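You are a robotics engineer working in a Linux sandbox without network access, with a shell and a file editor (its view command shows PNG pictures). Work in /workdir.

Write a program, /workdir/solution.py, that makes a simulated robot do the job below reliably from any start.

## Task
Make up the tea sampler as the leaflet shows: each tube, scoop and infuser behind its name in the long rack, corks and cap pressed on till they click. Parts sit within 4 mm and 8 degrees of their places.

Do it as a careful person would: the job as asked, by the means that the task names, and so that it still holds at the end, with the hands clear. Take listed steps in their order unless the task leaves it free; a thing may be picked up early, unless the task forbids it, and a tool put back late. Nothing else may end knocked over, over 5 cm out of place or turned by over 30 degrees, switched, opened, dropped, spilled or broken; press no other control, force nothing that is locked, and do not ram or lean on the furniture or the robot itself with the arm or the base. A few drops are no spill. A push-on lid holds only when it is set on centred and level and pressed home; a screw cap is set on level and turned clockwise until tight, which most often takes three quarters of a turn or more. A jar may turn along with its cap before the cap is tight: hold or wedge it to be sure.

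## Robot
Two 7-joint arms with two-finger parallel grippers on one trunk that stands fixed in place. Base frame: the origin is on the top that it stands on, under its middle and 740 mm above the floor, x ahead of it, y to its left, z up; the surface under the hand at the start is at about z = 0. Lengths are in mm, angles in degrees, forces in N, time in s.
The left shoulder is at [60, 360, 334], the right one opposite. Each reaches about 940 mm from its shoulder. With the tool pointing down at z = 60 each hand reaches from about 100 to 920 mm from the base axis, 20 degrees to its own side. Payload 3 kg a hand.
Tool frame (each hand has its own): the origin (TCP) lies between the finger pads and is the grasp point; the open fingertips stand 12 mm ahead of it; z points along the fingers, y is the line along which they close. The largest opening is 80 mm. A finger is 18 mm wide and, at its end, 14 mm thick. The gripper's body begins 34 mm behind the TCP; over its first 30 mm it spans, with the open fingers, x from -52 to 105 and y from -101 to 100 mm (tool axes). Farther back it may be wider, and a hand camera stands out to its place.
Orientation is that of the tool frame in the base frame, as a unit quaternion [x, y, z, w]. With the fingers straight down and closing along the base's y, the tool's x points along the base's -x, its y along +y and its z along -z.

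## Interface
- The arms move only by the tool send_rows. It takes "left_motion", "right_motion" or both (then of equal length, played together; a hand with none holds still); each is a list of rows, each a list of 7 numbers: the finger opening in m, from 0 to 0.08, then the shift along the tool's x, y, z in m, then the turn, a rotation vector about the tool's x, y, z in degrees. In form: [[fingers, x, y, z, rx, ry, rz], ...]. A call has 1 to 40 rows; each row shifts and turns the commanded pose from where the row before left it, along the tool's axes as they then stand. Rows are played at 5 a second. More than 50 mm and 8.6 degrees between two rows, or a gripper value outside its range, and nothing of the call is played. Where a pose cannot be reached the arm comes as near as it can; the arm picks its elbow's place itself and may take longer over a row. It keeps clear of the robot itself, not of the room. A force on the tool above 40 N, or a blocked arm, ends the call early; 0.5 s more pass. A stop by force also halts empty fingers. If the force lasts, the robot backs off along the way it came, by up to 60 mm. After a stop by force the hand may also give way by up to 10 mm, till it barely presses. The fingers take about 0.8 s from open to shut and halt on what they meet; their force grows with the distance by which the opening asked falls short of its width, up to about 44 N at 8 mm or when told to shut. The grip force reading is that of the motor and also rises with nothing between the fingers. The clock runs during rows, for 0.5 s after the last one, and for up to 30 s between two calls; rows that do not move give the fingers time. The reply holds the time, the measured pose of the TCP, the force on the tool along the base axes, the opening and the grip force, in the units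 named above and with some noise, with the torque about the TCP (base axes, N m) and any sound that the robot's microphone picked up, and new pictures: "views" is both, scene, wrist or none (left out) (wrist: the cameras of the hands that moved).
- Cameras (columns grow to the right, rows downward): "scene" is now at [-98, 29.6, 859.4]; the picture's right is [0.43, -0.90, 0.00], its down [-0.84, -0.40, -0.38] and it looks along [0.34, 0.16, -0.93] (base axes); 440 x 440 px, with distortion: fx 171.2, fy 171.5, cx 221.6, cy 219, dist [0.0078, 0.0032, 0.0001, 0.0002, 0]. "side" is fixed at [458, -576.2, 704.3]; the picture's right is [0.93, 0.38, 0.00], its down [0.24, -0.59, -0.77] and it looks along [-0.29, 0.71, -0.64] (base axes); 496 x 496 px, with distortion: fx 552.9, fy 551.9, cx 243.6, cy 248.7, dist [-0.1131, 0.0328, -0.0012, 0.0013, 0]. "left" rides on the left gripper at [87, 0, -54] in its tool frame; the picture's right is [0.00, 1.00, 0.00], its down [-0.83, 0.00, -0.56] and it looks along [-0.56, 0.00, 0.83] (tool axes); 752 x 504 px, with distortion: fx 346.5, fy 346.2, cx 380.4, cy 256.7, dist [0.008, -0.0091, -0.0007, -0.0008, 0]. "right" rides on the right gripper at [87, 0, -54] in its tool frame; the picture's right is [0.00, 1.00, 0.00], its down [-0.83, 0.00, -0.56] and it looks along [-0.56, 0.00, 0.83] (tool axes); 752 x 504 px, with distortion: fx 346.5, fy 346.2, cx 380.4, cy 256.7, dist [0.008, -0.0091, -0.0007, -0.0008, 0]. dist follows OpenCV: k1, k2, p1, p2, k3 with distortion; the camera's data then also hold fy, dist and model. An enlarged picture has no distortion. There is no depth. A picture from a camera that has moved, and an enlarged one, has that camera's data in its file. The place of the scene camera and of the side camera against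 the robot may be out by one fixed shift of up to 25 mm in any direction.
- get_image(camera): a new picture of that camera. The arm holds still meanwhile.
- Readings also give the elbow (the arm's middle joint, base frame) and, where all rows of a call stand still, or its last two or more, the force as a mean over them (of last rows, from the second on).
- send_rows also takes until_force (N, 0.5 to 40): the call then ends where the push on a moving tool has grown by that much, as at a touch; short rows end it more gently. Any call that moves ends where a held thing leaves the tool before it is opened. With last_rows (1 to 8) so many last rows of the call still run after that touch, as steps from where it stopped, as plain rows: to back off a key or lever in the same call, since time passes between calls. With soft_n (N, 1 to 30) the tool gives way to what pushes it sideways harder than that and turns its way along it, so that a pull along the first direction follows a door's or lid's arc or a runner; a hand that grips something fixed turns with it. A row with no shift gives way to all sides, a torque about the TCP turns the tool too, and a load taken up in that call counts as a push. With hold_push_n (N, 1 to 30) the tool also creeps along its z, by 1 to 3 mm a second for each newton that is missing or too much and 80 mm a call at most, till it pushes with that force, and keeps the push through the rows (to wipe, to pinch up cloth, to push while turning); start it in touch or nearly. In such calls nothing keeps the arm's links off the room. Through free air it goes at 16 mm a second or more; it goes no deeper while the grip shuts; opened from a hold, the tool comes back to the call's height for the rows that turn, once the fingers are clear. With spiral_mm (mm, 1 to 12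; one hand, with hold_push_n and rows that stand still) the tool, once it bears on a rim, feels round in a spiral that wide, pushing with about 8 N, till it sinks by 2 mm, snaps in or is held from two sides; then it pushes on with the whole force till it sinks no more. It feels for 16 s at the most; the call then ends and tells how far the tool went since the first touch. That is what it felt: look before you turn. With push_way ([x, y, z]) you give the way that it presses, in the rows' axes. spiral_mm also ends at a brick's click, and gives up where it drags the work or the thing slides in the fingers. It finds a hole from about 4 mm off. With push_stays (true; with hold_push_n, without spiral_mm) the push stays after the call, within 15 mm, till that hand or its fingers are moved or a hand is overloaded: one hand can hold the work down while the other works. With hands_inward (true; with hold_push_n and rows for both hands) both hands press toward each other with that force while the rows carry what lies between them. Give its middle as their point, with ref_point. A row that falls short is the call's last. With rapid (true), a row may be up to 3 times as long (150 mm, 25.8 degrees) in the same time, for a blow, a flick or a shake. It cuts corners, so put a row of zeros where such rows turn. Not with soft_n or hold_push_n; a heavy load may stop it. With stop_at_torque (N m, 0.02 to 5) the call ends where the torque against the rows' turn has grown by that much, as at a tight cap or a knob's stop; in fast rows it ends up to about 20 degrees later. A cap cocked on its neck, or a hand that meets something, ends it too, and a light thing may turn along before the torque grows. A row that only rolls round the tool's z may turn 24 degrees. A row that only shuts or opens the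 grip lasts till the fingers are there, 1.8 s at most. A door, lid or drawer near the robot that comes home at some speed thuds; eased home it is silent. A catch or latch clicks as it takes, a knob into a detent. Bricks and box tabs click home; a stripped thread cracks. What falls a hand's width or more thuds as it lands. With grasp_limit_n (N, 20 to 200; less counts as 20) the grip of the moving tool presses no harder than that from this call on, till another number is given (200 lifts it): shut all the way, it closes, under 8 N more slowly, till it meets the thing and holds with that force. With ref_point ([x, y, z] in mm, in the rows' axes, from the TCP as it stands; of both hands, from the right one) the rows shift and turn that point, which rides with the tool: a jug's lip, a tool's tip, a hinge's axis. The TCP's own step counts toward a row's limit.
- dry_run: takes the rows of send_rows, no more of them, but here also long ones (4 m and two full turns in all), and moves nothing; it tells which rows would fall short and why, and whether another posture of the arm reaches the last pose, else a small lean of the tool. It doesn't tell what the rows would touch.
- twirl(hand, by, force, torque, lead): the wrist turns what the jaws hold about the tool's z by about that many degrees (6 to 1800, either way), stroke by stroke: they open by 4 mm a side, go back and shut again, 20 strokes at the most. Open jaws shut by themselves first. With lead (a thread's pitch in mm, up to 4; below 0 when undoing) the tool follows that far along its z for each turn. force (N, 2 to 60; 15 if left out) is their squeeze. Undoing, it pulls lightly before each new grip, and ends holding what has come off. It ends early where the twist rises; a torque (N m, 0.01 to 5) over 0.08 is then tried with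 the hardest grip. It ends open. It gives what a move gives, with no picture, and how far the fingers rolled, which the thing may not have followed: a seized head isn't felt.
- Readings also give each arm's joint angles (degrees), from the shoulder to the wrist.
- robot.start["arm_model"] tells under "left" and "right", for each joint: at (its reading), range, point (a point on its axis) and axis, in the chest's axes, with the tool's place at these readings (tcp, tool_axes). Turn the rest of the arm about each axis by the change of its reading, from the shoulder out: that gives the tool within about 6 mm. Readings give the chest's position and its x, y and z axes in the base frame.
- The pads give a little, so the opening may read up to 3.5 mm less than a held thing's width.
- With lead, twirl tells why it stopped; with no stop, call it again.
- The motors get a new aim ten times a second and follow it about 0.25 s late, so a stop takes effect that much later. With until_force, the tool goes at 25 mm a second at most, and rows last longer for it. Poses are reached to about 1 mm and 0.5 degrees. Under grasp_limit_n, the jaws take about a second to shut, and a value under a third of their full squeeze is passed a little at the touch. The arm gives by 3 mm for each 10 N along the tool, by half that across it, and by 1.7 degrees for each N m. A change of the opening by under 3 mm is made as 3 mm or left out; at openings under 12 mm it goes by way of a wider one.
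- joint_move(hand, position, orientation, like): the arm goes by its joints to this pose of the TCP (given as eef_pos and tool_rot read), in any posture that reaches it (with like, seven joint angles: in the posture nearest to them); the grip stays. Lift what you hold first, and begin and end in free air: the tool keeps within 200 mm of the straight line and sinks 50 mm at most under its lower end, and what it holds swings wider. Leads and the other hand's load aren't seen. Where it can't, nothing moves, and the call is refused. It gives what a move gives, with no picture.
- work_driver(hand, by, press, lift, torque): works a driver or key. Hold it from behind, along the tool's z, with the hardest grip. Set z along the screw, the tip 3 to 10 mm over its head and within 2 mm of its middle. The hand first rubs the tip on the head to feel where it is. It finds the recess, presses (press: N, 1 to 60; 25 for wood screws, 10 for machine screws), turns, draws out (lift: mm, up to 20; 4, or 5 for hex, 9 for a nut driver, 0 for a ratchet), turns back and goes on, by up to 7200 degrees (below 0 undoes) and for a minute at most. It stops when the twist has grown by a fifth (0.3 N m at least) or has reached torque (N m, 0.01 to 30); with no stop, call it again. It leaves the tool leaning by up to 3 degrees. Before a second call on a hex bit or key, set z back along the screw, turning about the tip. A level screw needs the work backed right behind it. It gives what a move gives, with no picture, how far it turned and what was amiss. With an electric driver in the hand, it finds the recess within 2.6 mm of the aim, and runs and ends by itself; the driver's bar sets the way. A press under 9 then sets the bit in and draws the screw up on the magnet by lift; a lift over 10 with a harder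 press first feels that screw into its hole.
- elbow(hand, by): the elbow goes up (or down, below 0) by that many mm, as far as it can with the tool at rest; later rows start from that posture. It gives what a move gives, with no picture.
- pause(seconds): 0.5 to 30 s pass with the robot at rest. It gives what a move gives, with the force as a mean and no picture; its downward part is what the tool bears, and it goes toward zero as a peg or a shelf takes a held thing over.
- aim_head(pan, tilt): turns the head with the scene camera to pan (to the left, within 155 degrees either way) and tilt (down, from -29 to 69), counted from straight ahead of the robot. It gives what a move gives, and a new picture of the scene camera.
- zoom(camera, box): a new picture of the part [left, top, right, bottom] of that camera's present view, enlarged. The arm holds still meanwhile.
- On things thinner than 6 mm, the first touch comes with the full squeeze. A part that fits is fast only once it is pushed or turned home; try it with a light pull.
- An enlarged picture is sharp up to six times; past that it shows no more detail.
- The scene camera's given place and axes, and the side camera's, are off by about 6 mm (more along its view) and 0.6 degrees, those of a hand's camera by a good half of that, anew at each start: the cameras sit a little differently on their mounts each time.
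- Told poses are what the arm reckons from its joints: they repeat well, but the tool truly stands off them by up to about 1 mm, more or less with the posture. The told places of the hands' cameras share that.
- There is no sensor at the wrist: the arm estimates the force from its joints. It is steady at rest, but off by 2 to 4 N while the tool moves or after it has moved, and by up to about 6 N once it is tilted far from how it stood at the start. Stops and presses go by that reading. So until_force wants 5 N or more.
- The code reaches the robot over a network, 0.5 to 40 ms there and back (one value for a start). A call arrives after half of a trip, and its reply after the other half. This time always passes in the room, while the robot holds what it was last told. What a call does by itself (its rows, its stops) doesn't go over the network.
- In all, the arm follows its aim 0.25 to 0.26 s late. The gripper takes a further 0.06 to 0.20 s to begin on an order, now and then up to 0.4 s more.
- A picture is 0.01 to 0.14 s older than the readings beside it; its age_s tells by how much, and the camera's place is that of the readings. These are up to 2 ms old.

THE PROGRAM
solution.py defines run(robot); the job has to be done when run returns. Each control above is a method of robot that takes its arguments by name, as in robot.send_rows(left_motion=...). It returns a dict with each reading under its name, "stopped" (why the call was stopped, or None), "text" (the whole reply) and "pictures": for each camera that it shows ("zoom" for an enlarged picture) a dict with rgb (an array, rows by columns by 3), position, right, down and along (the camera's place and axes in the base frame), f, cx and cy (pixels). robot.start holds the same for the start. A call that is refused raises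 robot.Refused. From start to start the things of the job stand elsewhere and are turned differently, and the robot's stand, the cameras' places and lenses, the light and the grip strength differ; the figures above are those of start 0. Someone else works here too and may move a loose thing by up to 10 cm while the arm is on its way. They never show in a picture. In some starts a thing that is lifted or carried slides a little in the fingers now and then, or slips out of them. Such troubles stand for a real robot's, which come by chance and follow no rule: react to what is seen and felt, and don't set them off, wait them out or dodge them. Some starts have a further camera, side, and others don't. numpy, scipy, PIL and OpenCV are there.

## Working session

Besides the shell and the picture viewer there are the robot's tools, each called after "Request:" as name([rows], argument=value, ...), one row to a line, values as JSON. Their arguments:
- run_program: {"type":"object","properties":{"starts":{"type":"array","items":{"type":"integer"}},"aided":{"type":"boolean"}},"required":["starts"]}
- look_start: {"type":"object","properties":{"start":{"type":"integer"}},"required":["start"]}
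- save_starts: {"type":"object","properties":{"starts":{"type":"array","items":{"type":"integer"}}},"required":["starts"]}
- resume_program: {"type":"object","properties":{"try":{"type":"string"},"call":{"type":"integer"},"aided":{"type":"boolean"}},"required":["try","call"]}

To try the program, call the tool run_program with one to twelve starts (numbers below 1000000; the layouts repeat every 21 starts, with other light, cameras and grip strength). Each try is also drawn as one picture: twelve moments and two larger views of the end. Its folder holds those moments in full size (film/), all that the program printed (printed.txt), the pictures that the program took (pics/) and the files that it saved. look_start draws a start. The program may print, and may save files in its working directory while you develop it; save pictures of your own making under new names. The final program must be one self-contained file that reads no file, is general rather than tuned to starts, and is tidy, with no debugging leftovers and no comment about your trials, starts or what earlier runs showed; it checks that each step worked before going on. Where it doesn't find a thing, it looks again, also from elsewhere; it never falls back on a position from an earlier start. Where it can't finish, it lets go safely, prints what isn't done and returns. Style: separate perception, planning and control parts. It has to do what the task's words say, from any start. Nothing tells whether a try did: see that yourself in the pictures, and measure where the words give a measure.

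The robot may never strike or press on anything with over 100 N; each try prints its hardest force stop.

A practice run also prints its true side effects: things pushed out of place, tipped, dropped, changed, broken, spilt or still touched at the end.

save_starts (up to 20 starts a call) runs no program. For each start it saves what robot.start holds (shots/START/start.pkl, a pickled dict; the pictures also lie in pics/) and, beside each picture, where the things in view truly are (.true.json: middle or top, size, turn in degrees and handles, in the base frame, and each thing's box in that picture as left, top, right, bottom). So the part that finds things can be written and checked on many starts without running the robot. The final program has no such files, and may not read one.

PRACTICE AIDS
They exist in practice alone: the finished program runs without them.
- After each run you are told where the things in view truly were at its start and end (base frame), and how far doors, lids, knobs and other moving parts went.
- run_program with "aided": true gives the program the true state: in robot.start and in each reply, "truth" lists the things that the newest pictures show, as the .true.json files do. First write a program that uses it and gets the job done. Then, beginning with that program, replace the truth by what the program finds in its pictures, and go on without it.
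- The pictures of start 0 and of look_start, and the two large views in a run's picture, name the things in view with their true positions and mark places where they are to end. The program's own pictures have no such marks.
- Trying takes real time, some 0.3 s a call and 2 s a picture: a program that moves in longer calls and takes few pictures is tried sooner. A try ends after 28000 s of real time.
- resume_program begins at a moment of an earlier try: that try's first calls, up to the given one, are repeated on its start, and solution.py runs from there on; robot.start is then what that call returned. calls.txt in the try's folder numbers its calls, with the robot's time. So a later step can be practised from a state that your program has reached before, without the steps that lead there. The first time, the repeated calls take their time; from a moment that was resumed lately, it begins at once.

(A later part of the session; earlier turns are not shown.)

View /workdir/v/a.png

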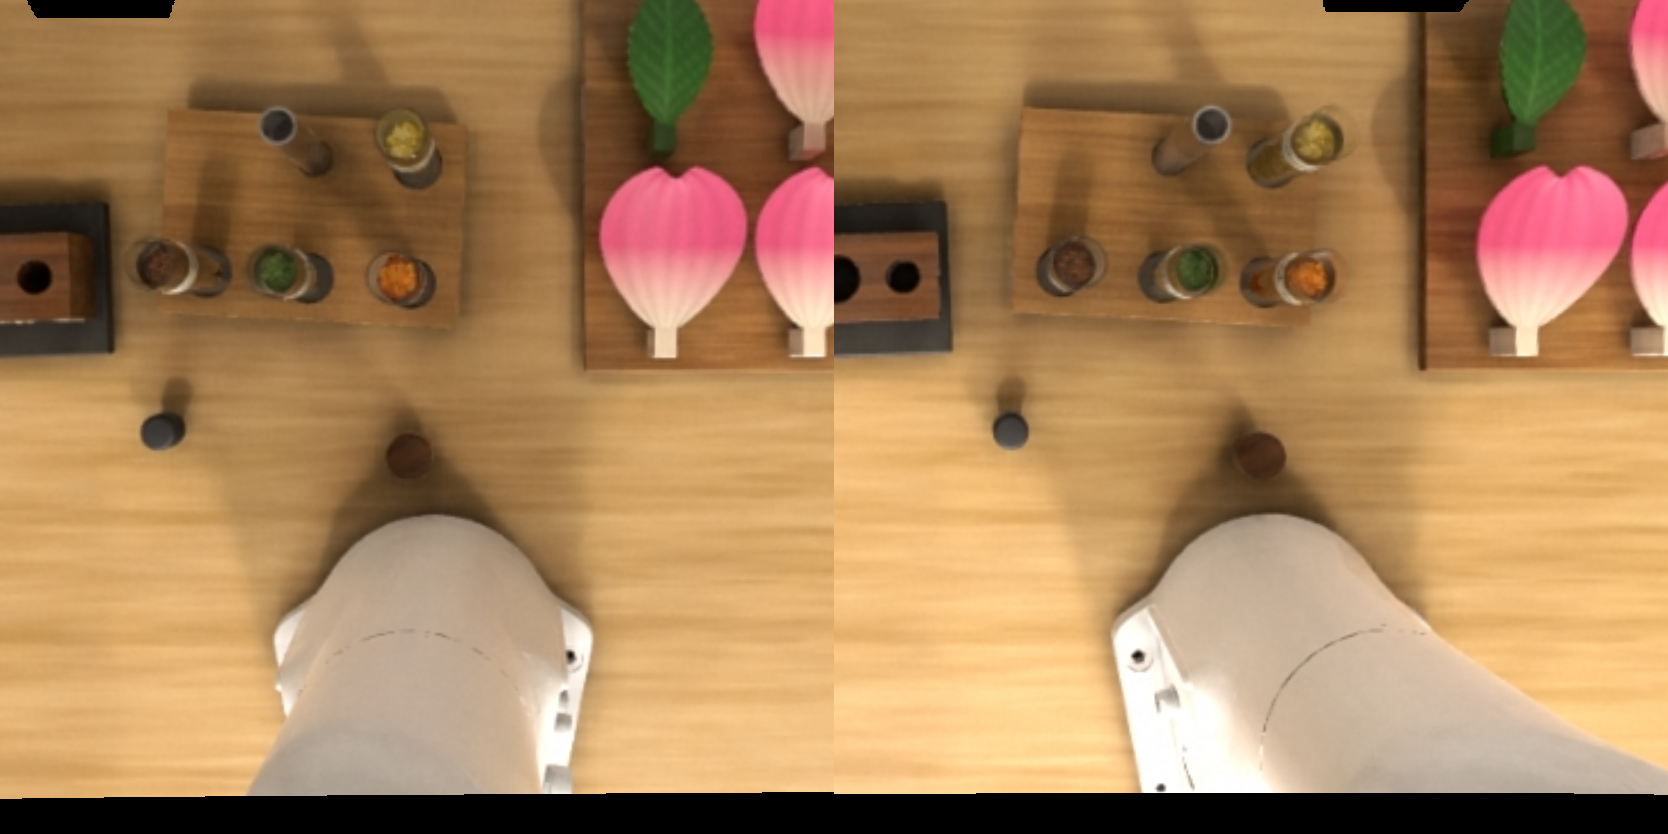

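```bash
cd /workdir && wc -l dev/src/*.py
```

```text
  112 dev/src/00_head.py
  185 dev/src/10_view.py
  155 dev/src/15_shapes.py
  218 dev/src/20_find.py
  210 dev/src/25_scene.py
  134 dev/src/30_arm.py
  134 dev/src/35_route.py
   17 dev/src/40_reach.py
  296 dev/src/45_plan.py
   86 dev/src/50_rig.py
  295 dev/src/60_skills.py
  141 dev/src/70_job.py
 1983 total
```

```bash
cd /workdir && cat dev/src/00_head.py dev/src/30_arm.py dev/src/35_route.py
```

```text
"""Makes up the tea sampler in the leaflet's order: tubes, corks, scoop, infuser, cap.

Parts of this file: geometry, perception, planning, control, and the job itself.
Lengths are in mm and angles in degrees, in the robot's base frame unless said otherwise.
"""
import copy
import itertools
from contextlib import suppress
from dataclasses import dataclass, field, replace
from functools import cached_property

import cv2
import numpy as np
from scipy import ndimage
from scipy.optimize import least_squares, linear_sum_assignment
from scipy.sparse.csgraph import dijkstra
from scipy.spatial.transform import Rotation

HANDS = ("left", "right")
UP = np.array([0.0, 0.0, 1.0])


# ======================================================================== geometry

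def turn_z(angle):
    c, s = np.cos(np.radians(angle)), np.sin(np.radians(angle))
    return np.array([[c, -s, 0.0], [s, c, 0.0], [0.0, 0.0, 1.0]])


def turn_by(vector):
    """Rotation matrix of a rotation vector in degrees."""
    return Rotation.from_rotvec(vector, degrees=True).as_matrix()


def turn_of(matrix):
    """Rotation vector, in degrees, of a rotation matrix."""
    return Rotation.from_matrix(matrix).as_rotvec(degrees=True)


def wrap(angle):
    return (angle + 180.0) % 360.0 - 180.0


def dot(a, b):
    return (a * b).sum(-1)


def norm(a):
    return np.linalg.norm(a, axis=-1)


def at_height(xy, z):
    return np.array([xy[0], xy[1], z], float)


def tool_axes(yaw, lean=0.0):
    """Fingers down, the camera facing `yaw`; a positive lean points the fingers that way too and lowers the camera."""
    return turn_z(yaw) @ np.diag([-1.0, 1.0, -1.0]) @ turn_by([0.0, -lean, 0.0])


@dataclass
class Block:
    """A box with rounded edges; with no width it is a rod, with no size a ball."""
    centre: np.ndarray
    half: tuple
    axes: np.ndarray = field(default_factory=lambda: np.eye(3))
    radius: float = 0.0

    def distance(self, points):
        inside = np.abs((points - self.centre) @ self.axes) - self.half
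        return norm(np.maximum(inside, 0)) + np.minimum(inside.max(-1), 0) - self.radius


@dataclass
class Can:
    """An upright cylinder."""
    centre: np.ndarray
    low: float
    high: float
    radius: float

    def distance(self, points):
        out = norm(points[..., :2] - self.centre[:2]) - self.radius
        over = np.maximum(points[..., 2] - self.high, self.low - points[..., 2])
        return np.hypot(np.maximum(out, 0), np.maximum(over, 0)) + np.minimum(np.maximum(out, over), 0)


def least_distance(points, blocks):
    return np.min([block.distance(points).min(-1) for block in blocks], 0)


def skin(x, y, z, pitch):
    """Points on the faces of the box that spans these three ranges."""
    ticks = [np.linspace(a, b, int(np.ceil((b - a) / pitch)) + 1) for a, b in (x, y, z)]
    grid = np.stack(np.meshgrid(*ticks, indexing="ij"), -1)
    outer = np.ones(grid.shape[:3], bool)
    outer[1:-1, 1:-1, 1:-1] = False
    return grid[outer]


HAND_BODY = np.concatenate([skin((-22, 22), (-102, 102), (-100, -34), 11), skin((-52, -28), (-19, 19), (-82, -42), 9),
                            skin((22, 72), (-6, 6), (-95, -68), 12), skin((76, 108), (-20, 20), (-76, -43), 9)])


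def finger_parts(opening):
    """Points on the tips and the shanks of both fingers, in the tool frame."""
    tip = skin((-9, 9), (0, 14), (-6, 12), 4.7)
    shank = np.concatenate([skin((-9.5, 9.5), (3, 16), (-12, -8), 6), skin((-10, 10), (7, 21), (-22, -18), 7),
                            skin((-11, 11), (6, 27), (-34, -28), 7)])
    return [(part + [0, opening / 2, 0]) * [1, side, 1] for side in (1, -1) for part in (tip, shank)]


# ======================================================================== planning: the arms

# The left arm is the mirror image of the right one. Joint angles are the robot's readings.
SHOULDER = np.array([60.0, -360.0, 334.0])
MIRROR = {"left": np.array([1.0, -1.0, 1.0]), "right": np.ones(3)}
UPPER_ARM, FOREARM, ELBOW_OFFSET, WRIST_OFFSET, WRIST_TO_TCP = 316.0, 384.0, 82.5, 88.0, 207.0
LINKS = [(0, 0, 0), (0, 0, -1), (0, UPPER_ARM, 1), (ELBOW_OFFSET, 0, 1),
         (-ELBOW_OFFSET, FOREARM, -1), (0, 0, 1), (WRIST_OFFSET, 0, 1)]  # offset, length, quarter twists
JOINT_SIGN = np.array([1, 1, 1, -1, 1, -1, 1])
JOINT_ZERO = np.array([0, 0, 0, 0, 0, 180, 0])
JOINT_LOW = np.array([-164.0, -99, -164, 6, -164, -33, -209])
JOINT_HIGH = np.array([164.0, 99, 164, 174, 164, 179, 119])

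# Balls (link, x, y, z, radius) that cover an arm; link 7 is the tool.
BALLS = np.array(
    [(0, 0, 0, -170, 56), (0, 0, 0, -130, 56), (0, 0, -20, -85, 56), (0, 0, -50, -45, 56), (0, 0, -74, 0, 56),
     (0, 0, -30, 0, 56), (1, 0, 0, 30, 56), (1, 0, 0, 74, 56), (1, 0, -45, 50, 56), (1, 0, -85, 20, 56),
     (1, 0, -130, 0, 56), (1, 0, -170, 0, 56), (2, 0, 0, -100, 56), (2, 15, 10, -65, 56), (2, 50, 35, -30, 55),
     (2, 82, 56, 0, 56), (2, 82, 20, 0, 56), (3, 0, 0, 20, 56), (3, 0, 0, 56, 56), (3, -45, 35, 35, 55),
     (3, -75, 70, 8, 56), (3, -82, 105, 0, 56), (4, 0, 0, -225, 56), (4, 0, 15, -195, 52), (4, 0, 55, -165, 38),
     (4, 0, 78, -130, 32), (4, 0, 88, -95, 32), (4, 0, 92, -60, 35), (4, 0, 82, 0, 50), (4, 0, 35, 0, 50),
     (5, 0, 0, 8, 50), (5, 45, 10, 3, 50), (5, 88, -10, 0, 46), (5, 88, 38, 0, 46), (6, 0, 0, 68, 46)]
    + [(7, 0, y, z, 27) for y in (-80, -40, 0, 40, 80) for z in (-56, -88)]
    + [(7, 0, -70, -122, 24), (7, 0, 70, -122, 24), (7, -36, 0, -60, 26), (7, 90, 0, -58, 22), (7, 55, 0, -78, 14),
       (7, 0, -50, -20, 16), (7, 0, 50, -20, 16), (7, 0, -47, 3, 11), (7, 0, 47, 3, 11)], float)
BALL_LINK = BALLS[:, 0].astype(int)
ON_TOOL = BALL_LINK == 7
SELF_PAIRS = np.array([(i, j) for i, a in enumerate(BALL_LINK) for j, b in enumerate(BALL_LINK)
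                       if (a <= 1 and b >= 4 and j > 23) or (a in (2, 3) and b == 7) or (a == 4 and b == 7)]).T


def link_frames(hand, joints):
    """Frames (..., 8, 4, 4) of the seven links and the tool."""
    q = np.radians(np.asarray(joints, float) * JOINT_SIGN + JOINT_ZERO)
    frame = np.broadcast_to(np.eye(4), q.shape[:-1] + (4, 4)).copy()
    frame[..., :3, 3] = SHOULDER
    frames = []
    for i, (offset, length, sa) in enumerate(LINKS):
        ca, c, s = 1 - abs(sa), np.cos(q[..., i]), np.sin(q[..., i])
        step = np.zeros_like(frame)
        step[..., 0, 0], step[..., 0, 1] = c, -s
        step[..., 1, 0], step[..., 1, 1] = s * ca, c * ca
        step[..., 2, 0], step[..., 2, 1] = s * sa, c * sa
        step[..., 1:3, 2] = -sa, ca
        step[..., 3] = offset, -sa * length, ca * length, 1
        frame = frame @ step
        frames.append(frame)
    to_tool = np.diag([-1.0, -MIRROR[hand][1], 1.0, 1.0])
    to_tool[2, 3] = WRIST_TO_TCP
    frames = np.stack(frames + [frame @ to_tool], -3)
    frames[..., :3, :] *= MIRROR[hand][:, None]
    return frames


def tool_pose(hand, joints):
    frame = link_frames(hand, joints)[..., 7, :, :]
    return frame[..., :3, 3], frame[..., :3, :3]


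def ball_centres(frames):
    own = frames[..., BALL_LINK, :3, :]
    return (own[..., :3] @ BALLS[:, 1:4, None])[..., 0] + own[..., 3]


def postures(hand, position, axes, step=4.0):
    """All postures within the joint ranges that give this tool pose, by steps of the last joint."""
    flip = MIRROR[hand]
    position, axes = position * flip, axes * flip[:, None] * flip
    q7 = np.radians(np.arange(JOINT_LOW[6] + 1, JOINT_HIGH[6], step))
    x6 = np.outer(-np.cos(q7), axes[:, 0]) + np.outer(np.sin(q7), axes[:, 1])
    z6 = np.cross(axes[:, 2], x6)
    span = SHOULDER - (position - WRIST_TO_TCP * axes[:, 2] - WRIST_OFFSET * x6)
    d = norm(span)
    back = span / d[:, None]
    upper, fore = np.hypot(UPPER_ARM, ELBOW_OFFSET), np.hypot(FOREARM, ELBOW_OFFSET)
    e1 = z6 - dot(back, z6)[:, None] * back
    with np.errstate(invalid="ignore", divide="ignore"):
        at_shoulder = np.arccos((d * d + upper ** 2 - fore ** 2) / (2 * d * upper)) + np.arctan(ELBOW_OFFSET / UPPER_ARM)
        at_wrist = np.arccos((d * d + fore ** 2 - upper ** 2) / (2 * d * fore)) + np.arctan(ELBOW_OFFSET / FOREARM)
        swivel = np.arccos(-dot(back, z6) / np.tan(at_wrist) / norm(e1))[:, None]
        e1 = e1 / norm(e1)[:, None]
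    a, b = at_shoulder[:, None], at_wrist[:, None]
    found = []
    for side in (1, -1):
        out = np.cos(swivel) * e1 + side * np.sin(swivel) * np.cross(back, e1)
        z5 = -np.cos(b) * back - np.sin(b) * out
        z3, x3 = -np.cos(a) * back + np.sin(a) * out, -np.sin(a) * back - np.cos(a) * out
        z4, x5 = np.cross(x3, z3), np.cross(z5, z6)
        q5 = np.arctan2(-dot(x5, z4), dot(x5, np.cross(z5, z4)))
        q6 = (1.5 * np.pi - np.arctan2(dot(x6, z5), dot(x6, x5))) % (2 * np.pi) - np.pi / 2
        for facing in (1, -1):
            q1 = np.arctan2(facing * z3[:, 1], facing * z3[:, 0])
            q2 = facing * np.arccos(np.clip(z3[:, 2], -1, 1))
            z2 = np.stack([-np.sin(q1), np.cos(q1), 0 * q1], -1)
            q3 = np.arctan2(dot(x3, z2), dot(x3, np.cross(z2, z3)))
            found.append(np.stack([q1, q2, q3, at_shoulder + at_wrist, q5, q6, q7], -1))
    found = np.degrees(np.concatenate(found))
    return found[joint_margin(found) >= 0]


def joint_margin(joints):
    return np.minimum(joints - JOINT_LOW, JOINT_HIGH - joints).min(-1)


def jacobian(hand, frames):
    """Tool speed (m, rad) for each radian of a joint."""
    axis = frames[..., :7, :3, 2] * (JOINT_SIGN * MIRROR[hand][1])[:, None]
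    lever = (frames[..., 7:, :3, 3] - frames[..., :7, :3, 3]) / 1000
    return np.concatenate([np.cross(axis, lever), axis], -1).swapaxes(-1, -2)


def least_step(jac, error):
    gram = jac @ jac.swapaxes(-1, -2) + 1e-5 * np.eye(jac.shape[-2])
    return np.degrees(jac.swapaxes(-1, -2) @ np.linalg.solve(gram, error[..., None]))[..., 0]


def follow(hand, joints, position, axes, step=20.0):
    """Postures (steps, n, 7) along a straight line to a pose, as the robot picks them when it plays rows."""
    joints = np.atleast_2d(joints).astype(float)
    start, start_axes = tool_pose(hand, joints[0])
    turn = turn_of(axes @ start_axes.T)
    count = int(max(norm(position - start) / step, norm(turn) / 6)) + 1
    path = []
    for t in np.linspace(0, 1, count + 1)[1:]:
        aim, aim_axes = start + t * (position - start), turn_by(t * turn) @ start_axes
        for _ in range(2):
            frames = link_frames(hand, joints)
            twist = np.cross(frames[:, 7, :3, :3].swapaxes(1, 2), aim_axes.T).sum(1) / 2
            error = np.concatenate([(aim - frames[:, 7, :3, 3]) / 1000, twist], -1)
            joints = joints + least_step(jacobian(hand, frames), error)
        path.append(joints)


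# ======================================================================== planning: postures and routes

@dataclass
class Load:
    """What a hand carries: balls (x, y, z, radius) and its upward axis in the tool frame, and the tilt it bears."""
    balls: np.ndarray
    axis: np.ndarray
    tilt: float


class Space:
    """The room as one arm meets it."""
    WRIST_SLACK = 22.0  # the balls of forearm and hand overlap before the real links touch

    def __init__(self, hand, other_joints, blocks, load=None):
        self.hand, self.load = hand, load
        self.blocks = blocks
        self.other = ball_centres(link_frames(other_hand(hand), other_joints))

    def clearance(self, joints, hand_too=True):
        """Least gap of each posture to the robot itself and the room; `hand_too` tests the hand against the room."""
        joints = np.atleast_2d(joints)
        frames = link_frames(self.hand, joints)
        centres, radius = ball_centres(frames), BALLS[:, 4]
        i, j = SELF_PAIRS
        slack = self.WRIST_SLACK * (BALL_LINK[i] == 4)
        gap = (norm(centres[:, i] - centres[:, j]) - radius[i] - radius[j] + slack).min(1)
        moving = BALL_LINK >= 2
        centres, radius, on_tool = centres[:, moving], radius[moving], ON_TOOL[moving]
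        if self.load and hand_too:
            carried = self.load.balls[:, :3] @ frames[:, 7, :3, :3].swapaxes(1, 2) + frames[:, 7:, :3, 3]
            centres, radius = np.concatenate([centres, carried], 1), np.r_[radius, self.load.balls[:, 3]]
        squares = dot(centres, centres)[..., None] + dot(self.other, self.other) - 2 * centres @ self.other.T
        gap = np.minimum(gap, (np.sqrt(np.maximum(squares, 0)) - radius[:, None] - BALLS[:, 4]).min((1, 2)) - 8)
        if not hand_too:
            centres, radius = centres[:, ~on_tool], radius[~on_tool]
        for block in [*ROBOT_BLOCKS, *ZONES[self.hand], BEHIND_MAST, *self.blocks]:
            gap = np.minimum(gap, (block.distance(centres) - radius).min(1))
        return gap

    def comfort(self, path, hand_too=True):
        """For paths (steps, n, 7): 1 far from joint stops, singular postures and obstacles, 0 or less if unusable."""
        flat = path.reshape(-1, 7)
        jac = jacobian(self.hand, link_frames(self.hand, flat)) * np.array([1, 1, 1, 0.3, 0.3, 0.3])[:, None]
        agility = np.sqrt(np.maximum(np.linalg.eigvalsh(jac @ jac.swapaxes(1, 2))[:, 0], 0))
        marks = np.minimum.reduce([(joint_margin(flat) - 1) / 14, (agility - 0.012) / 0.05,
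                                   (self.clearance(flat, hand_too) - 5) / 35])
        return np.minimum(marks, 1).reshape(path.shape[:-1]).min(0)

    def tilt(self, joints):
        return np.degrees(np.arccos(np.clip((tool_pose(self.hand, joints)[1] @ self.load.axis)[..., 2], -1, 1)))

    def levelled(self, joints):
        """The nearest posture that holds the load upright."""
        for _ in range(6):
            frames = link_frames(self.hand, joints)
            twist = np.cross(frames[7, :3, :3] @ self.load.axis, UP)
            joints = joints + least_step(jacobian(self.hand, frames)[3:5], twist[:2])
            joints = np.clip(joints, JOINT_LOW + 3, JOINT_HIGH - 3)
        return joints

    def leg(self, a, b, need, depth=3):
        """Postures that lead from a to b by straight joint moves, or None. `need(joints)` is the gap to keep."""
        line = np.linspace(a, b, int(np.abs(b - a).max() / 2.5) + 3)
        frames = link_frames(self.hand, line)
        tcp, elbow = frames[:, 7, :3, 3], frames[:, 3, :3, 3]
        tipped = self.load and self.tilt(line).max() > self.load.tilt
        swings = (norm(tcp - np.linspace(tcp[0], tcp[-1], len(tcp))).max() > 130
                  or tcp[:, 2].min() < min(tcp[0, 2], tcp[-1, 2]) - 35
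                  or elbow[0, 2] - elbow[-1, 2] > 50)  # the robot would choose a posture with a higher elbow
        if not tipped and not swings:
            return [b] if (self.clearance(line) >= need(line)).all() else None
        if depth == 0:
            return None
        middle = self.levelled((a + b) / 2) if tipped else (a + b) / 2
        first = self.leg(a, middle, need, depth - 1)
        second = first and self.leg(middle, b, need, depth - 1)
        return second and first + second

    def route(self, start, goal, rng, detour=False, gap=25.0):
        """Postures that lead from start to goal with a gap to everything, or None. A `detour` is not the direct way."""
        ends = np.array([start, goal])
        end_gaps = self.clearance(ends) - 3

        def need(line):
            away = np.abs(line[:, None] - ends).max(-1)
            return np.minimum((end_gaps + 0.5 * np.maximum(away - 6, 0)).min(1), gap)

        found = None if detour else self.leg(start, goal, need)
        for count in (150, 600, 1500):
            found = found or self.search(np.concatenate([ends, self.stopovers(ends, count, gap, rng)]), need)
        return found

    def stopovers(self, ends, count, gap, rng):
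        """Free postures scattered around the line between two postures, and close around each."""
        t = np.clip(rng.uniform(-0.3, 1.3, (3 * count, 1)), 0, 1)
        spread = rng.uniform(5, 25 + count / 15, (3 * count, 1))
        joints = ends[0] + t * (ends[1] - ends[0]) + spread * rng.normal(size=(3 * count, 7))
        joints = np.clip(joints, JOINT_LOW + 4, JOINT_HIGH - 4)
        if self.load:
            joints = np.array([self.levelled(q) for q in joints])
            joints = joints[self.tilt(joints) < self.load.tilt / 2]
        return joints[self.clearance(joints) > gap + 5][:count]

    def search(self, nodes, need):
        """Shortest route from node 0 to node 1; legs are only tested once a candidate route uses them."""
        length = norm((nodes[:, None] - nodes) * [1.2, 1.2, 1, 1, 0.6, 0.6, 0.3])
        cost, legs = 20 + length * (1 + length / 200), {(0, 1): None}
        for _ in range(120):
            total, before = dijkstra(cost, indices=0, return_predecessors=True)
            if total[1] > 1e5:
                return None
            chain = [1]
            while chain[0] != 0:
                chain.insert(0, before[chain[0]])
            steps = list(zip(chain, chain[1:]))
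            for a, b in steps:
                if (a, b) not in legs:
                    legs[a, b] = self.leg(nodes[a], nodes[b], need)
                if legs[a, b] is None:
                    cost[a, b] = cost[b, a] = 1e6
            if all(legs[step] for step in steps):
                return [q for step in steps for q in legs[step]]
        return None


def other_hand(hand):
    return HANDS[hand == HANDS[0]]


def joint_distance(a, b):
    return norm((a - b) * [1.2, 1.2, 1, 1, 0.7, 0.7, 0.4])
```

```bash
cd /workdir && cat dev/src/40_reach.py dev/src/45_plan.py
```

```text
def vantages(space, start, target, distance, slant, yaw):
    """Postures whose camera looks at the target from about that far, `slant` off the vertical, facing about `yaw`."""
    found = []
    for swing in (0, -25, 25, -50, 50, -80, 80, -120, 120, 180):
        for further in (0, 60):
            axes = tool_axes(yaw + swing, slant - CAMERA_SLANT)
            position = target - axes @ (CAMERA_AXES[:, 2] * (distance + further) + CAMERA_PLACE)
            options = postures(space.hand, position, axes, step=8.0)
            if len(options):
                comfort = space.comfort(options[None])
                marks = np.minimum(comfort, 0.7) - joint_distance(options, start) / 500 - abs(swing) / 100 - further / 200
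                best = np.argmax(np.where(comfort > 0.3, marks, -np.inf))
                if comfort[best] > 0.3:
                    found.append((marks[best], options[best]))
    return [joints for _, joints in sorted(found, key=lambda pair: -pair[0])]


# ======================================================================== planning: carrying a part

PARK = np.array([0.0, -45, 0, 80, 0, 70, 0])  # upright, out of the other arm's way
TRAVEL_HEIGHT = 150.0  # of the lowest point of a hand and its load
LOOK_HEIGHTS = (50.0, 28.0, 10.0)  # from how far over its goal a hand may take its last look
LEANS = (0, 15, -15, 30, -30, 10, -10, 20, -20, 25, -25, 5, -5, 35, -35, 40, -40, 45, -45, 50, -50, 55, -55, 60, -60)
RIGHTING_LEANS = (60, 75, 90, -75, 50, 70, 80, 45, 55, 65, 85, 40, -70, -80, -90, 100, -100, 110, -110)
TIP_HOLDS = ((0, 0), (4, 3), (8, -3))  # mm back and up: a stopper in a tight spot is taken with the very fingertips
GOOD = 0.5  # a mark that needs no bettering


class Hold:
    """How a hand holds a part that it takes at `place`.

    The lean counts from the vertical or, if the hand is `righting` a part that lies, from the part's axis.
    """

    def __init__(self, hand, kind, place, lean, righting=False, tip=(0, 0)):
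        self.hand, self.kind, self.lean, self.righting, self.tip = hand, kind, lean, righting, tip
        self.key = hand, lean, righting, tip
        self.askew = place.lying and not righting
        self.opening = 2 * kind.radius + 11 + 8 * self.askew
        self.fingers = np.concatenate(finger_parts(self.opening))
        self.up = tool_axes(0, lean)[2]
        self.grip = 0.6 * kind.height if self.askew else kind.grip - 12 - (finger_parts(0)[0] @ self.up).min()
        upward = self.axes(place, self.turns(place).flat[0])[2]
        lowest = (place.foot + self.grip * place.axes[:, 2])[2] + (self.fingers @ upward).min()
        self.shift = max(3.5 - lowest, 0) * upward  # of the TCP off the part's axis, to keep the fingers off the table
        self.shift += np.array([-tip[0] * np.sign(lean), 0, tip[1]]) @ tool_axes(0, lean)

    def turns(self, place):
        """The turns against the part with which the hand may stand at this place, in groups of near ones."""
        if place.lying and self.righting:
            return np.array([[180.0 * (self.lean < 0)]])
        return np.arange(-180.0, 180, 15)[:, None] + [0, 3, -3, 6, -6]

    def axes(self, place, turn):
        return (place.axes if self.righting else turn_z(place.yaw)) @ tool_axes(turn, self.lean)

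    def tcp(self, place, axes):
        return place.foot + self.grip * place.axes[:, 2] + axes @ self.shift

    def pose(self, place, turn):
        axes = self.axes(place, turn)
        return self.tcp(place, axes), axes

    def fits(self, width):
        """Whether shut fingers this far apart have the part as they should."""
        slack = 8.0 if self.askew else 2.0
        return -slack - 3 < width - 2 * self.kind.radius < slack

    def skew(self, turn):
        """How far the part's foot stands off along the tool's y: a pad on its cut-away side holds the scoop aslant."""
        return 4.5 * np.sin(np.radians(turn)) ** 3 * (self.kind is KINDS["scoop"])

    def body(self, tcp, axes):
        """The held part as a block, with the tool at this pose."""
        middle = (self.kind.height / 2 - self.grip) * self.up - self.shift
        return Block(tcp + axes @ middle, (3, 3, self.kind.height / 2 - self.kind.radius + 5),
                     axes @ tool_axes(0, self.lean).T, self.kind.radius - 2)

    def load(self):
        kind = self.kind
        centres = (np.linspace(kind.radius, kind.height - kind.radius, 4) - self.grip)[:, None] * self.up - self.shift
        return Load(np.c_[centres, np.full(4, kind.radius)], self.up, 20.0 if kind is TUBE else 180.0)


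@dataclass
class Stance:
    """How a hand stands at a place, and the posture over it where its travel ends."""
    turn: float
    hover: np.ndarray
    look: float  # from this height it takes its last look and comes straight down
    sight: float  # how much that look shows
    mark: float


@dataclass
class Carry:
    """One hand's way to take a part to `target`."""
    hold: Hold
    target: Place
    pick: Stance
    put: Stance
    merit: float

    @property
    def mark(self):
        return min(self.pick.mark, self.put.mark)


class Planner:
    """Plans how one part gets from where it is to another place, the arms being at `joints`."""

    def __init__(self, scene, part, joints):
        self.scene, self.part, self.joints = scene, part, joints
        self.solids, self.screens = scene.solids(part), scene.screens(part)
        self.known = {}

    def room(self, hold, tcp, axes):
        """For each of these poses 1 if the hand has ample room there, 0 or less if it has none."""
        near = [block for block in self.solids + ROBOT_BLOCKS if block.distance(tcp[0] + 40 * UP) < 160]
        fingers, body = (points @ axes.swapaxes(1, 2) + tcp[:, None] for points in (hold.fingers, HAND_BODY))
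        close = [block for block in near if block.distance(tcp[0]) < 80] + [TOP]
        balls = ZONE_BALLS[:, :3] @ axes.swapaxes(1, 2) + tcp[:, None]
        marks = [np.ones(len(tcp)), (least_distance(fingers, close) - 1.5) / 3.5,
                 (least_distance(body, near + [TOP, self.scene.ground]) - 2.5) / 4.5,
                 *(((zone.distance(balls) - ZONE_BALLS[:, 3]).min(1) + 4) / 14 for zone in ZONES[hold.hand])]
        marks += [(norm(turn_of(axes @ its_axes.T)) + norm((tcp - its_tcp)[:, :2]) - 10) / 30
                  for hand, its_tcp, its_axes in self.scene.barred if hand == hold.hand]
        return np.min(marks, 0)

    def sight(self, hold, place, tcp, axes, loaded, look):
        """How much the camera sees, from `look` mm higher, of what the hand is making for."""
        kind, screens = self.part.kind, self.screens
        eye = tcp + look * UP + axes @ CAMERA_PLACE
        if loaded and not place.hole:
            return 1.0
        if loaded:
            host = self.scene.at(place.hole) if kind.plug else None
            screens = self.scene.screens(host or self.part) + [hold.body(tcp + look * UP, axes)]
            kind, place = (host.kind, host.place) if host else (None, place)
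        if kind is TUBE and norm((eye - place.foot)[:2]) < 35:
            return 0.0
        outline = (kind.outline((eye - place.foot) @ place.axes) if kind
                   else Outline.circle(place.depth * UP, HOLES[place.hole][1]))
        if not outline.lighter.any():
            return 0.0
        points = outline.placed(place.foot, place.axes).points[::2]
        local = (points - eye) @ axes @ CAMERA_AXES
        screens = [block for block in screens if block.distance((eye + points[0]) / 2) < 150]
        return np.mean((np.abs(local[:, :2]) < [1.0, 0.66] * local[:, 2:]).all(1) & in_sight(eye, points, screens + [TOP]))

    def stances(self, hold, place, loaded):
        """The usable stances at this place, for taking the part or, if `loaded`, for bringing it."""
        key = hold.key, place, loaded
            self.known[key] = [stance for turns in hold.turns(place) for stance in self.stances_near(hold, place, loaded, turns)]

    def stances_near(self, hold, place, loaded, turns):
        """The stances with the roomiest of these turns."""
        all_axes = np.array([hold.axes(place, turn) for turn in turns])
        tcps = hold.tcp(place, all_axes)
        rooms = self.room(hold, tcps[:1], all_axes[:1])
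        if rooms[0] < -3 or not len(postures(hold.hand, tcps[0], all_axes[0])):
            return []
        if rooms[0] < 1:
            rooms = self.room(hold, tcps, all_axes)
        turn, tcp, axes, room = (values[rooms.argmax()] for values in (turns, tcps, all_axes, rooms))
        space = Space(hold.hand, PARK, self.solids)
        low = postures(hold.hand, tcp, axes) if room > 0 else []
        comfort = space.comfort(low[None], hand_too=False) if len(low) else np.zeros(0)
        low = [low[i] for i in np.argsort(-comfort)[:24] if comfort[i] > 0]
        if not low:
            return []
        looks = np.array(LOOK_HEIGHTS) + place.depth if loaded else np.array(LOOK_HEIGHTS[:1])
        for look in looks:
            sight = self.sight(hold, place, tcp, axes, loaded, look)
            if sight > 0.4:
                break
        near = follow(hold.hand, low, tcp + look * UP, axes, step=40.0)
        marks = np.minimum(space.comfort(np.concatenate([[low], near]), hand_too=False), min(room, 0.2 + 0.8 * sight))
        found = []
        for top, top_axes, leeway in self.ways_up(hold, tcp + look * UP, axes):
            path = follow(hold.hand, near[-1], top, top_axes, step=40.0)
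            risen = np.minimum(space.comfort(path, hand_too=False), np.minimum(marks, leeway))
            found += [Stance(turn, hover, look, sight, mark) for hover, mark in zip(path[-1], risen) if mark > 0]
            if risen.max() >= min(marks.max(), GOOD):
                break
        return found

    def ways_up(self, hold, tcp, axes):
        """Hover poses over this pose, each with a mark for the way there: straight up, or leaning off the near shoulder."""
        balls = hold.load().balls
        away = at_height(tcp - WRIST_TO_TCP * axes[:, 2] - SHOULDER * [1, -np.sign(tcp[1]), 1], 0)
        for tilt in (0, 9, 18, 27)[:3 if hold.kind is TUBE else 4]:
            turn = tilt * np.cross(UP, away / norm(away))
            upward = (turn_by(turn) @ axes)[2]
            lowest = tcp[2] + min((np.r_[HAND_BODY, hold.fingers] @ upward).min(), (balls[:, :3] @ upward - balls[:, 3]).min())
            shares = np.array([0.15, 0.3, 0.5, 0.75, 1.0])
            tcps = tcp + max(TRAVEL_HEIGHT - lowest, 0) * shares[:, None] * UP
            all_axes = turn_by(shares[:, None] * turn) @ axes
            leeway = 1.0
            if tilt:
                carried = least_distance(balls[:, :3] @ all_axes.swapaxes(1, 2) + tcps[:, None], self.solids + ROBOT_BLOCKS)
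                leeway = min(self.room(hold, tcps, all_axes).min(), (carried.min() - hold.kind.radius - 3) / 5, 0.6)
            if leeway > 0:
                yield tcps[-1], all_axes[-1], leeway

    def carry(self, hold, origin, target, floor):
        """The best carry with this hold and a mark over `floor`, or None."""
        ends = {(origin, False): [], (target, True): []}
        for end in sorted(ends, key=lambda end: (hold.key, *end) not in self.known):
            ends[end] = [stance for stance in self.stances(hold, *end) if stance.mark > floor]
            if not ends[end]:
                return None
        picks, puts = ends.values()
        (mark_a, turn_a, hover_a), (mark_b, turn_b, hover_b) = (
            [np.array([getattr(stance, name) for stance in stances]) for name in ("mark", "turn", "hover")]
            for stances in (picks, puts))
        merit = (np.minimum(np.minimum(mark_a[:, None], mark_b), 0.7) + 0.1 * (mark_a[:, None] + mark_b)
                 - joint_distance(hover_a[:, None], hover_b) / 1500 - abs(hold.lean) / 300 - hold.tip[0] / 60
                 - joint_distance(hover_a, self.joints[hold.hand])[:, None] / 2000)
        if self.part.name == "scoop" or hold.askew:
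            twist = np.abs(turn_a[:, None] - turn_b)
            merit = np.where(twist > 3, -np.inf, merit - twist / 30)
        a, b = np.unravel_index(merit.argmax(), merit.shape)
        return Carry(hold, target, picks[a], puts[b], merit[a, b]) if np.isfinite(merit[a, b]) else None

    def direct(self, origin, target, floor=0.0):
        """The best carry by either hand with a mark over `floor`, or None."""
        best = None
        for holds in self.holds(origin, origin.lying and not target.lying, not target.hole):
            for carry in filter(None, (self.carry(hold, origin, target, floor) for hold in holds)):
                if not best or carry.merit > best.merit:
                    best = carry
            if best and best.mark >= GOOD:
                break
        return best

    def holds(self, place, righting, tips_too):
        """Pairs of holds, one for each hand, the plainest first."""
        for tip in TIP_HOLDS if tips_too and self.part.kind.plug and not place.lying else TIP_HOLDS[:1]:
            for lean in RIGHTING_LEANS if righting else LEANS:
                yield [Hold(hand, self.part.kind, place, lean, righting, tip) for hand in HANDS]

    def ease(self):
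        """The mark, up to GOOD, of the best way to take the part where it is."""
        best = 0.0
        for holds in self.holds(self.part.place, False, True):
            best = max([best] + [stance.mark for hold in holds for stance in self.stances(hold, self.part.place, False)])
            if best >= GOOD:
                return GOOD
        return best

    def stopovers(self, target):
        """Places where the part can be set down to be taken anew, those that both hands reach best first."""
        scene, part = self.scene, self.part
        if part.kind is TUBE:
            places = [scene.seat(hole) for hole in TEAS if hole != target.hole and not scene.at(hole)]
            return sorted(places, key=lambda place: abs(place.foot[1]))[:4]
        if part.kind.plug:
            spots = free_spots(scene, self.solids)[:3]
            if part.place.lying:
                return [Place(spot + part.kind.radius * UP - 15 * turn_z(yaw)[:, 0], yaw, lying=True)
                        for spot in spots for yaw in (0, 90, 180, 270)]
            return [Place(spot) for spot in spots]
        return [replace(part.place, yaw=part.place.yaw + turn) for turn in range(30, 360, 30)]

    def plan(self, target):
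        """The carry that takes the part to the target or, if that is much easier, to a stopover; or None."""
        best = self.direct(self.part.place, target)
        to_beat = best.mark + 0.15 if best else 0.0
        for stopover in self.stopovers(target):
            if to_beat >= GOOD:
                break
            second = self.direct(stopover, target, to_beat)
            first = second and self.direct(self.part.place, stopover, to_beat)
            if first:
                best, to_beat = first, min(first.mark, second.mark) + 0.1
        return best


def free_spots(scene, solids):
    """Spots on the bare table before the robot, well apart, those with most room around them first."""
    grid = grid_of(np.array([[180.0, -260], [480, 260]]), 10.0)
    spots = np.concatenate([grid, np.full(grid.shape[:2] + (1,), 30.0)], -1)
    room = np.min([block.distance(spots) for block in solids if block is not TOP] + [scene.ground.distance(spots) + 15], 0)
    score = np.where(room > 40, np.minimum(room, 110) - np.abs(grid[..., 1]) / 10, 0)
    return [at_height(grid[cell], 0) for cell in peaks(score, grid, 0, 50)]


def candidates(scene, name, hole):
    """The parts of this name that may go to the hole; of corks first the one that leaves all with short ways."""
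    parts = [part for part in scene.named(name) if not (part.kind.plug and part.place.hole)]
    if len(parts) < 2:
        return parts
    holes = [tea for tea in TEAS if not scene.at(tea, stopper=True)]
    cost = np.array([[norm(part.middle - scene.seat(other).foot) ** 2 for other in holes] for part in parts])
    allotted = {parts[i]: holes[j] for i, j in zip(*linear_sum_assignment(cost))}
    return sorted(parts, key=lambda part: (allotted.get(part) != hole, norm(part.middle - scene.seat(hole).foot)))


def early_carry(scene, stopper, joints):
    """The carry that brings a stopper into the open, if the filled rack would make it harder to take; else None."""
    filled = copy.copy(scene)
    filled.parts = [Part(part.name, scene.seat(part.name)) if part.kind is TUBE or (stopper.name == "cap" and not part.kind.plug)
                    else part for part in scene.parts]
    late = Planner(filled, stopper, joints).ease()
    if late >= GOOD:
        return None
    planner = Planner(scene, stopper, joints)
    return next(filter(None, (planner.direct(stopper.place, place, late + 0.05) for place in planner.stopovers(None))), None)
```

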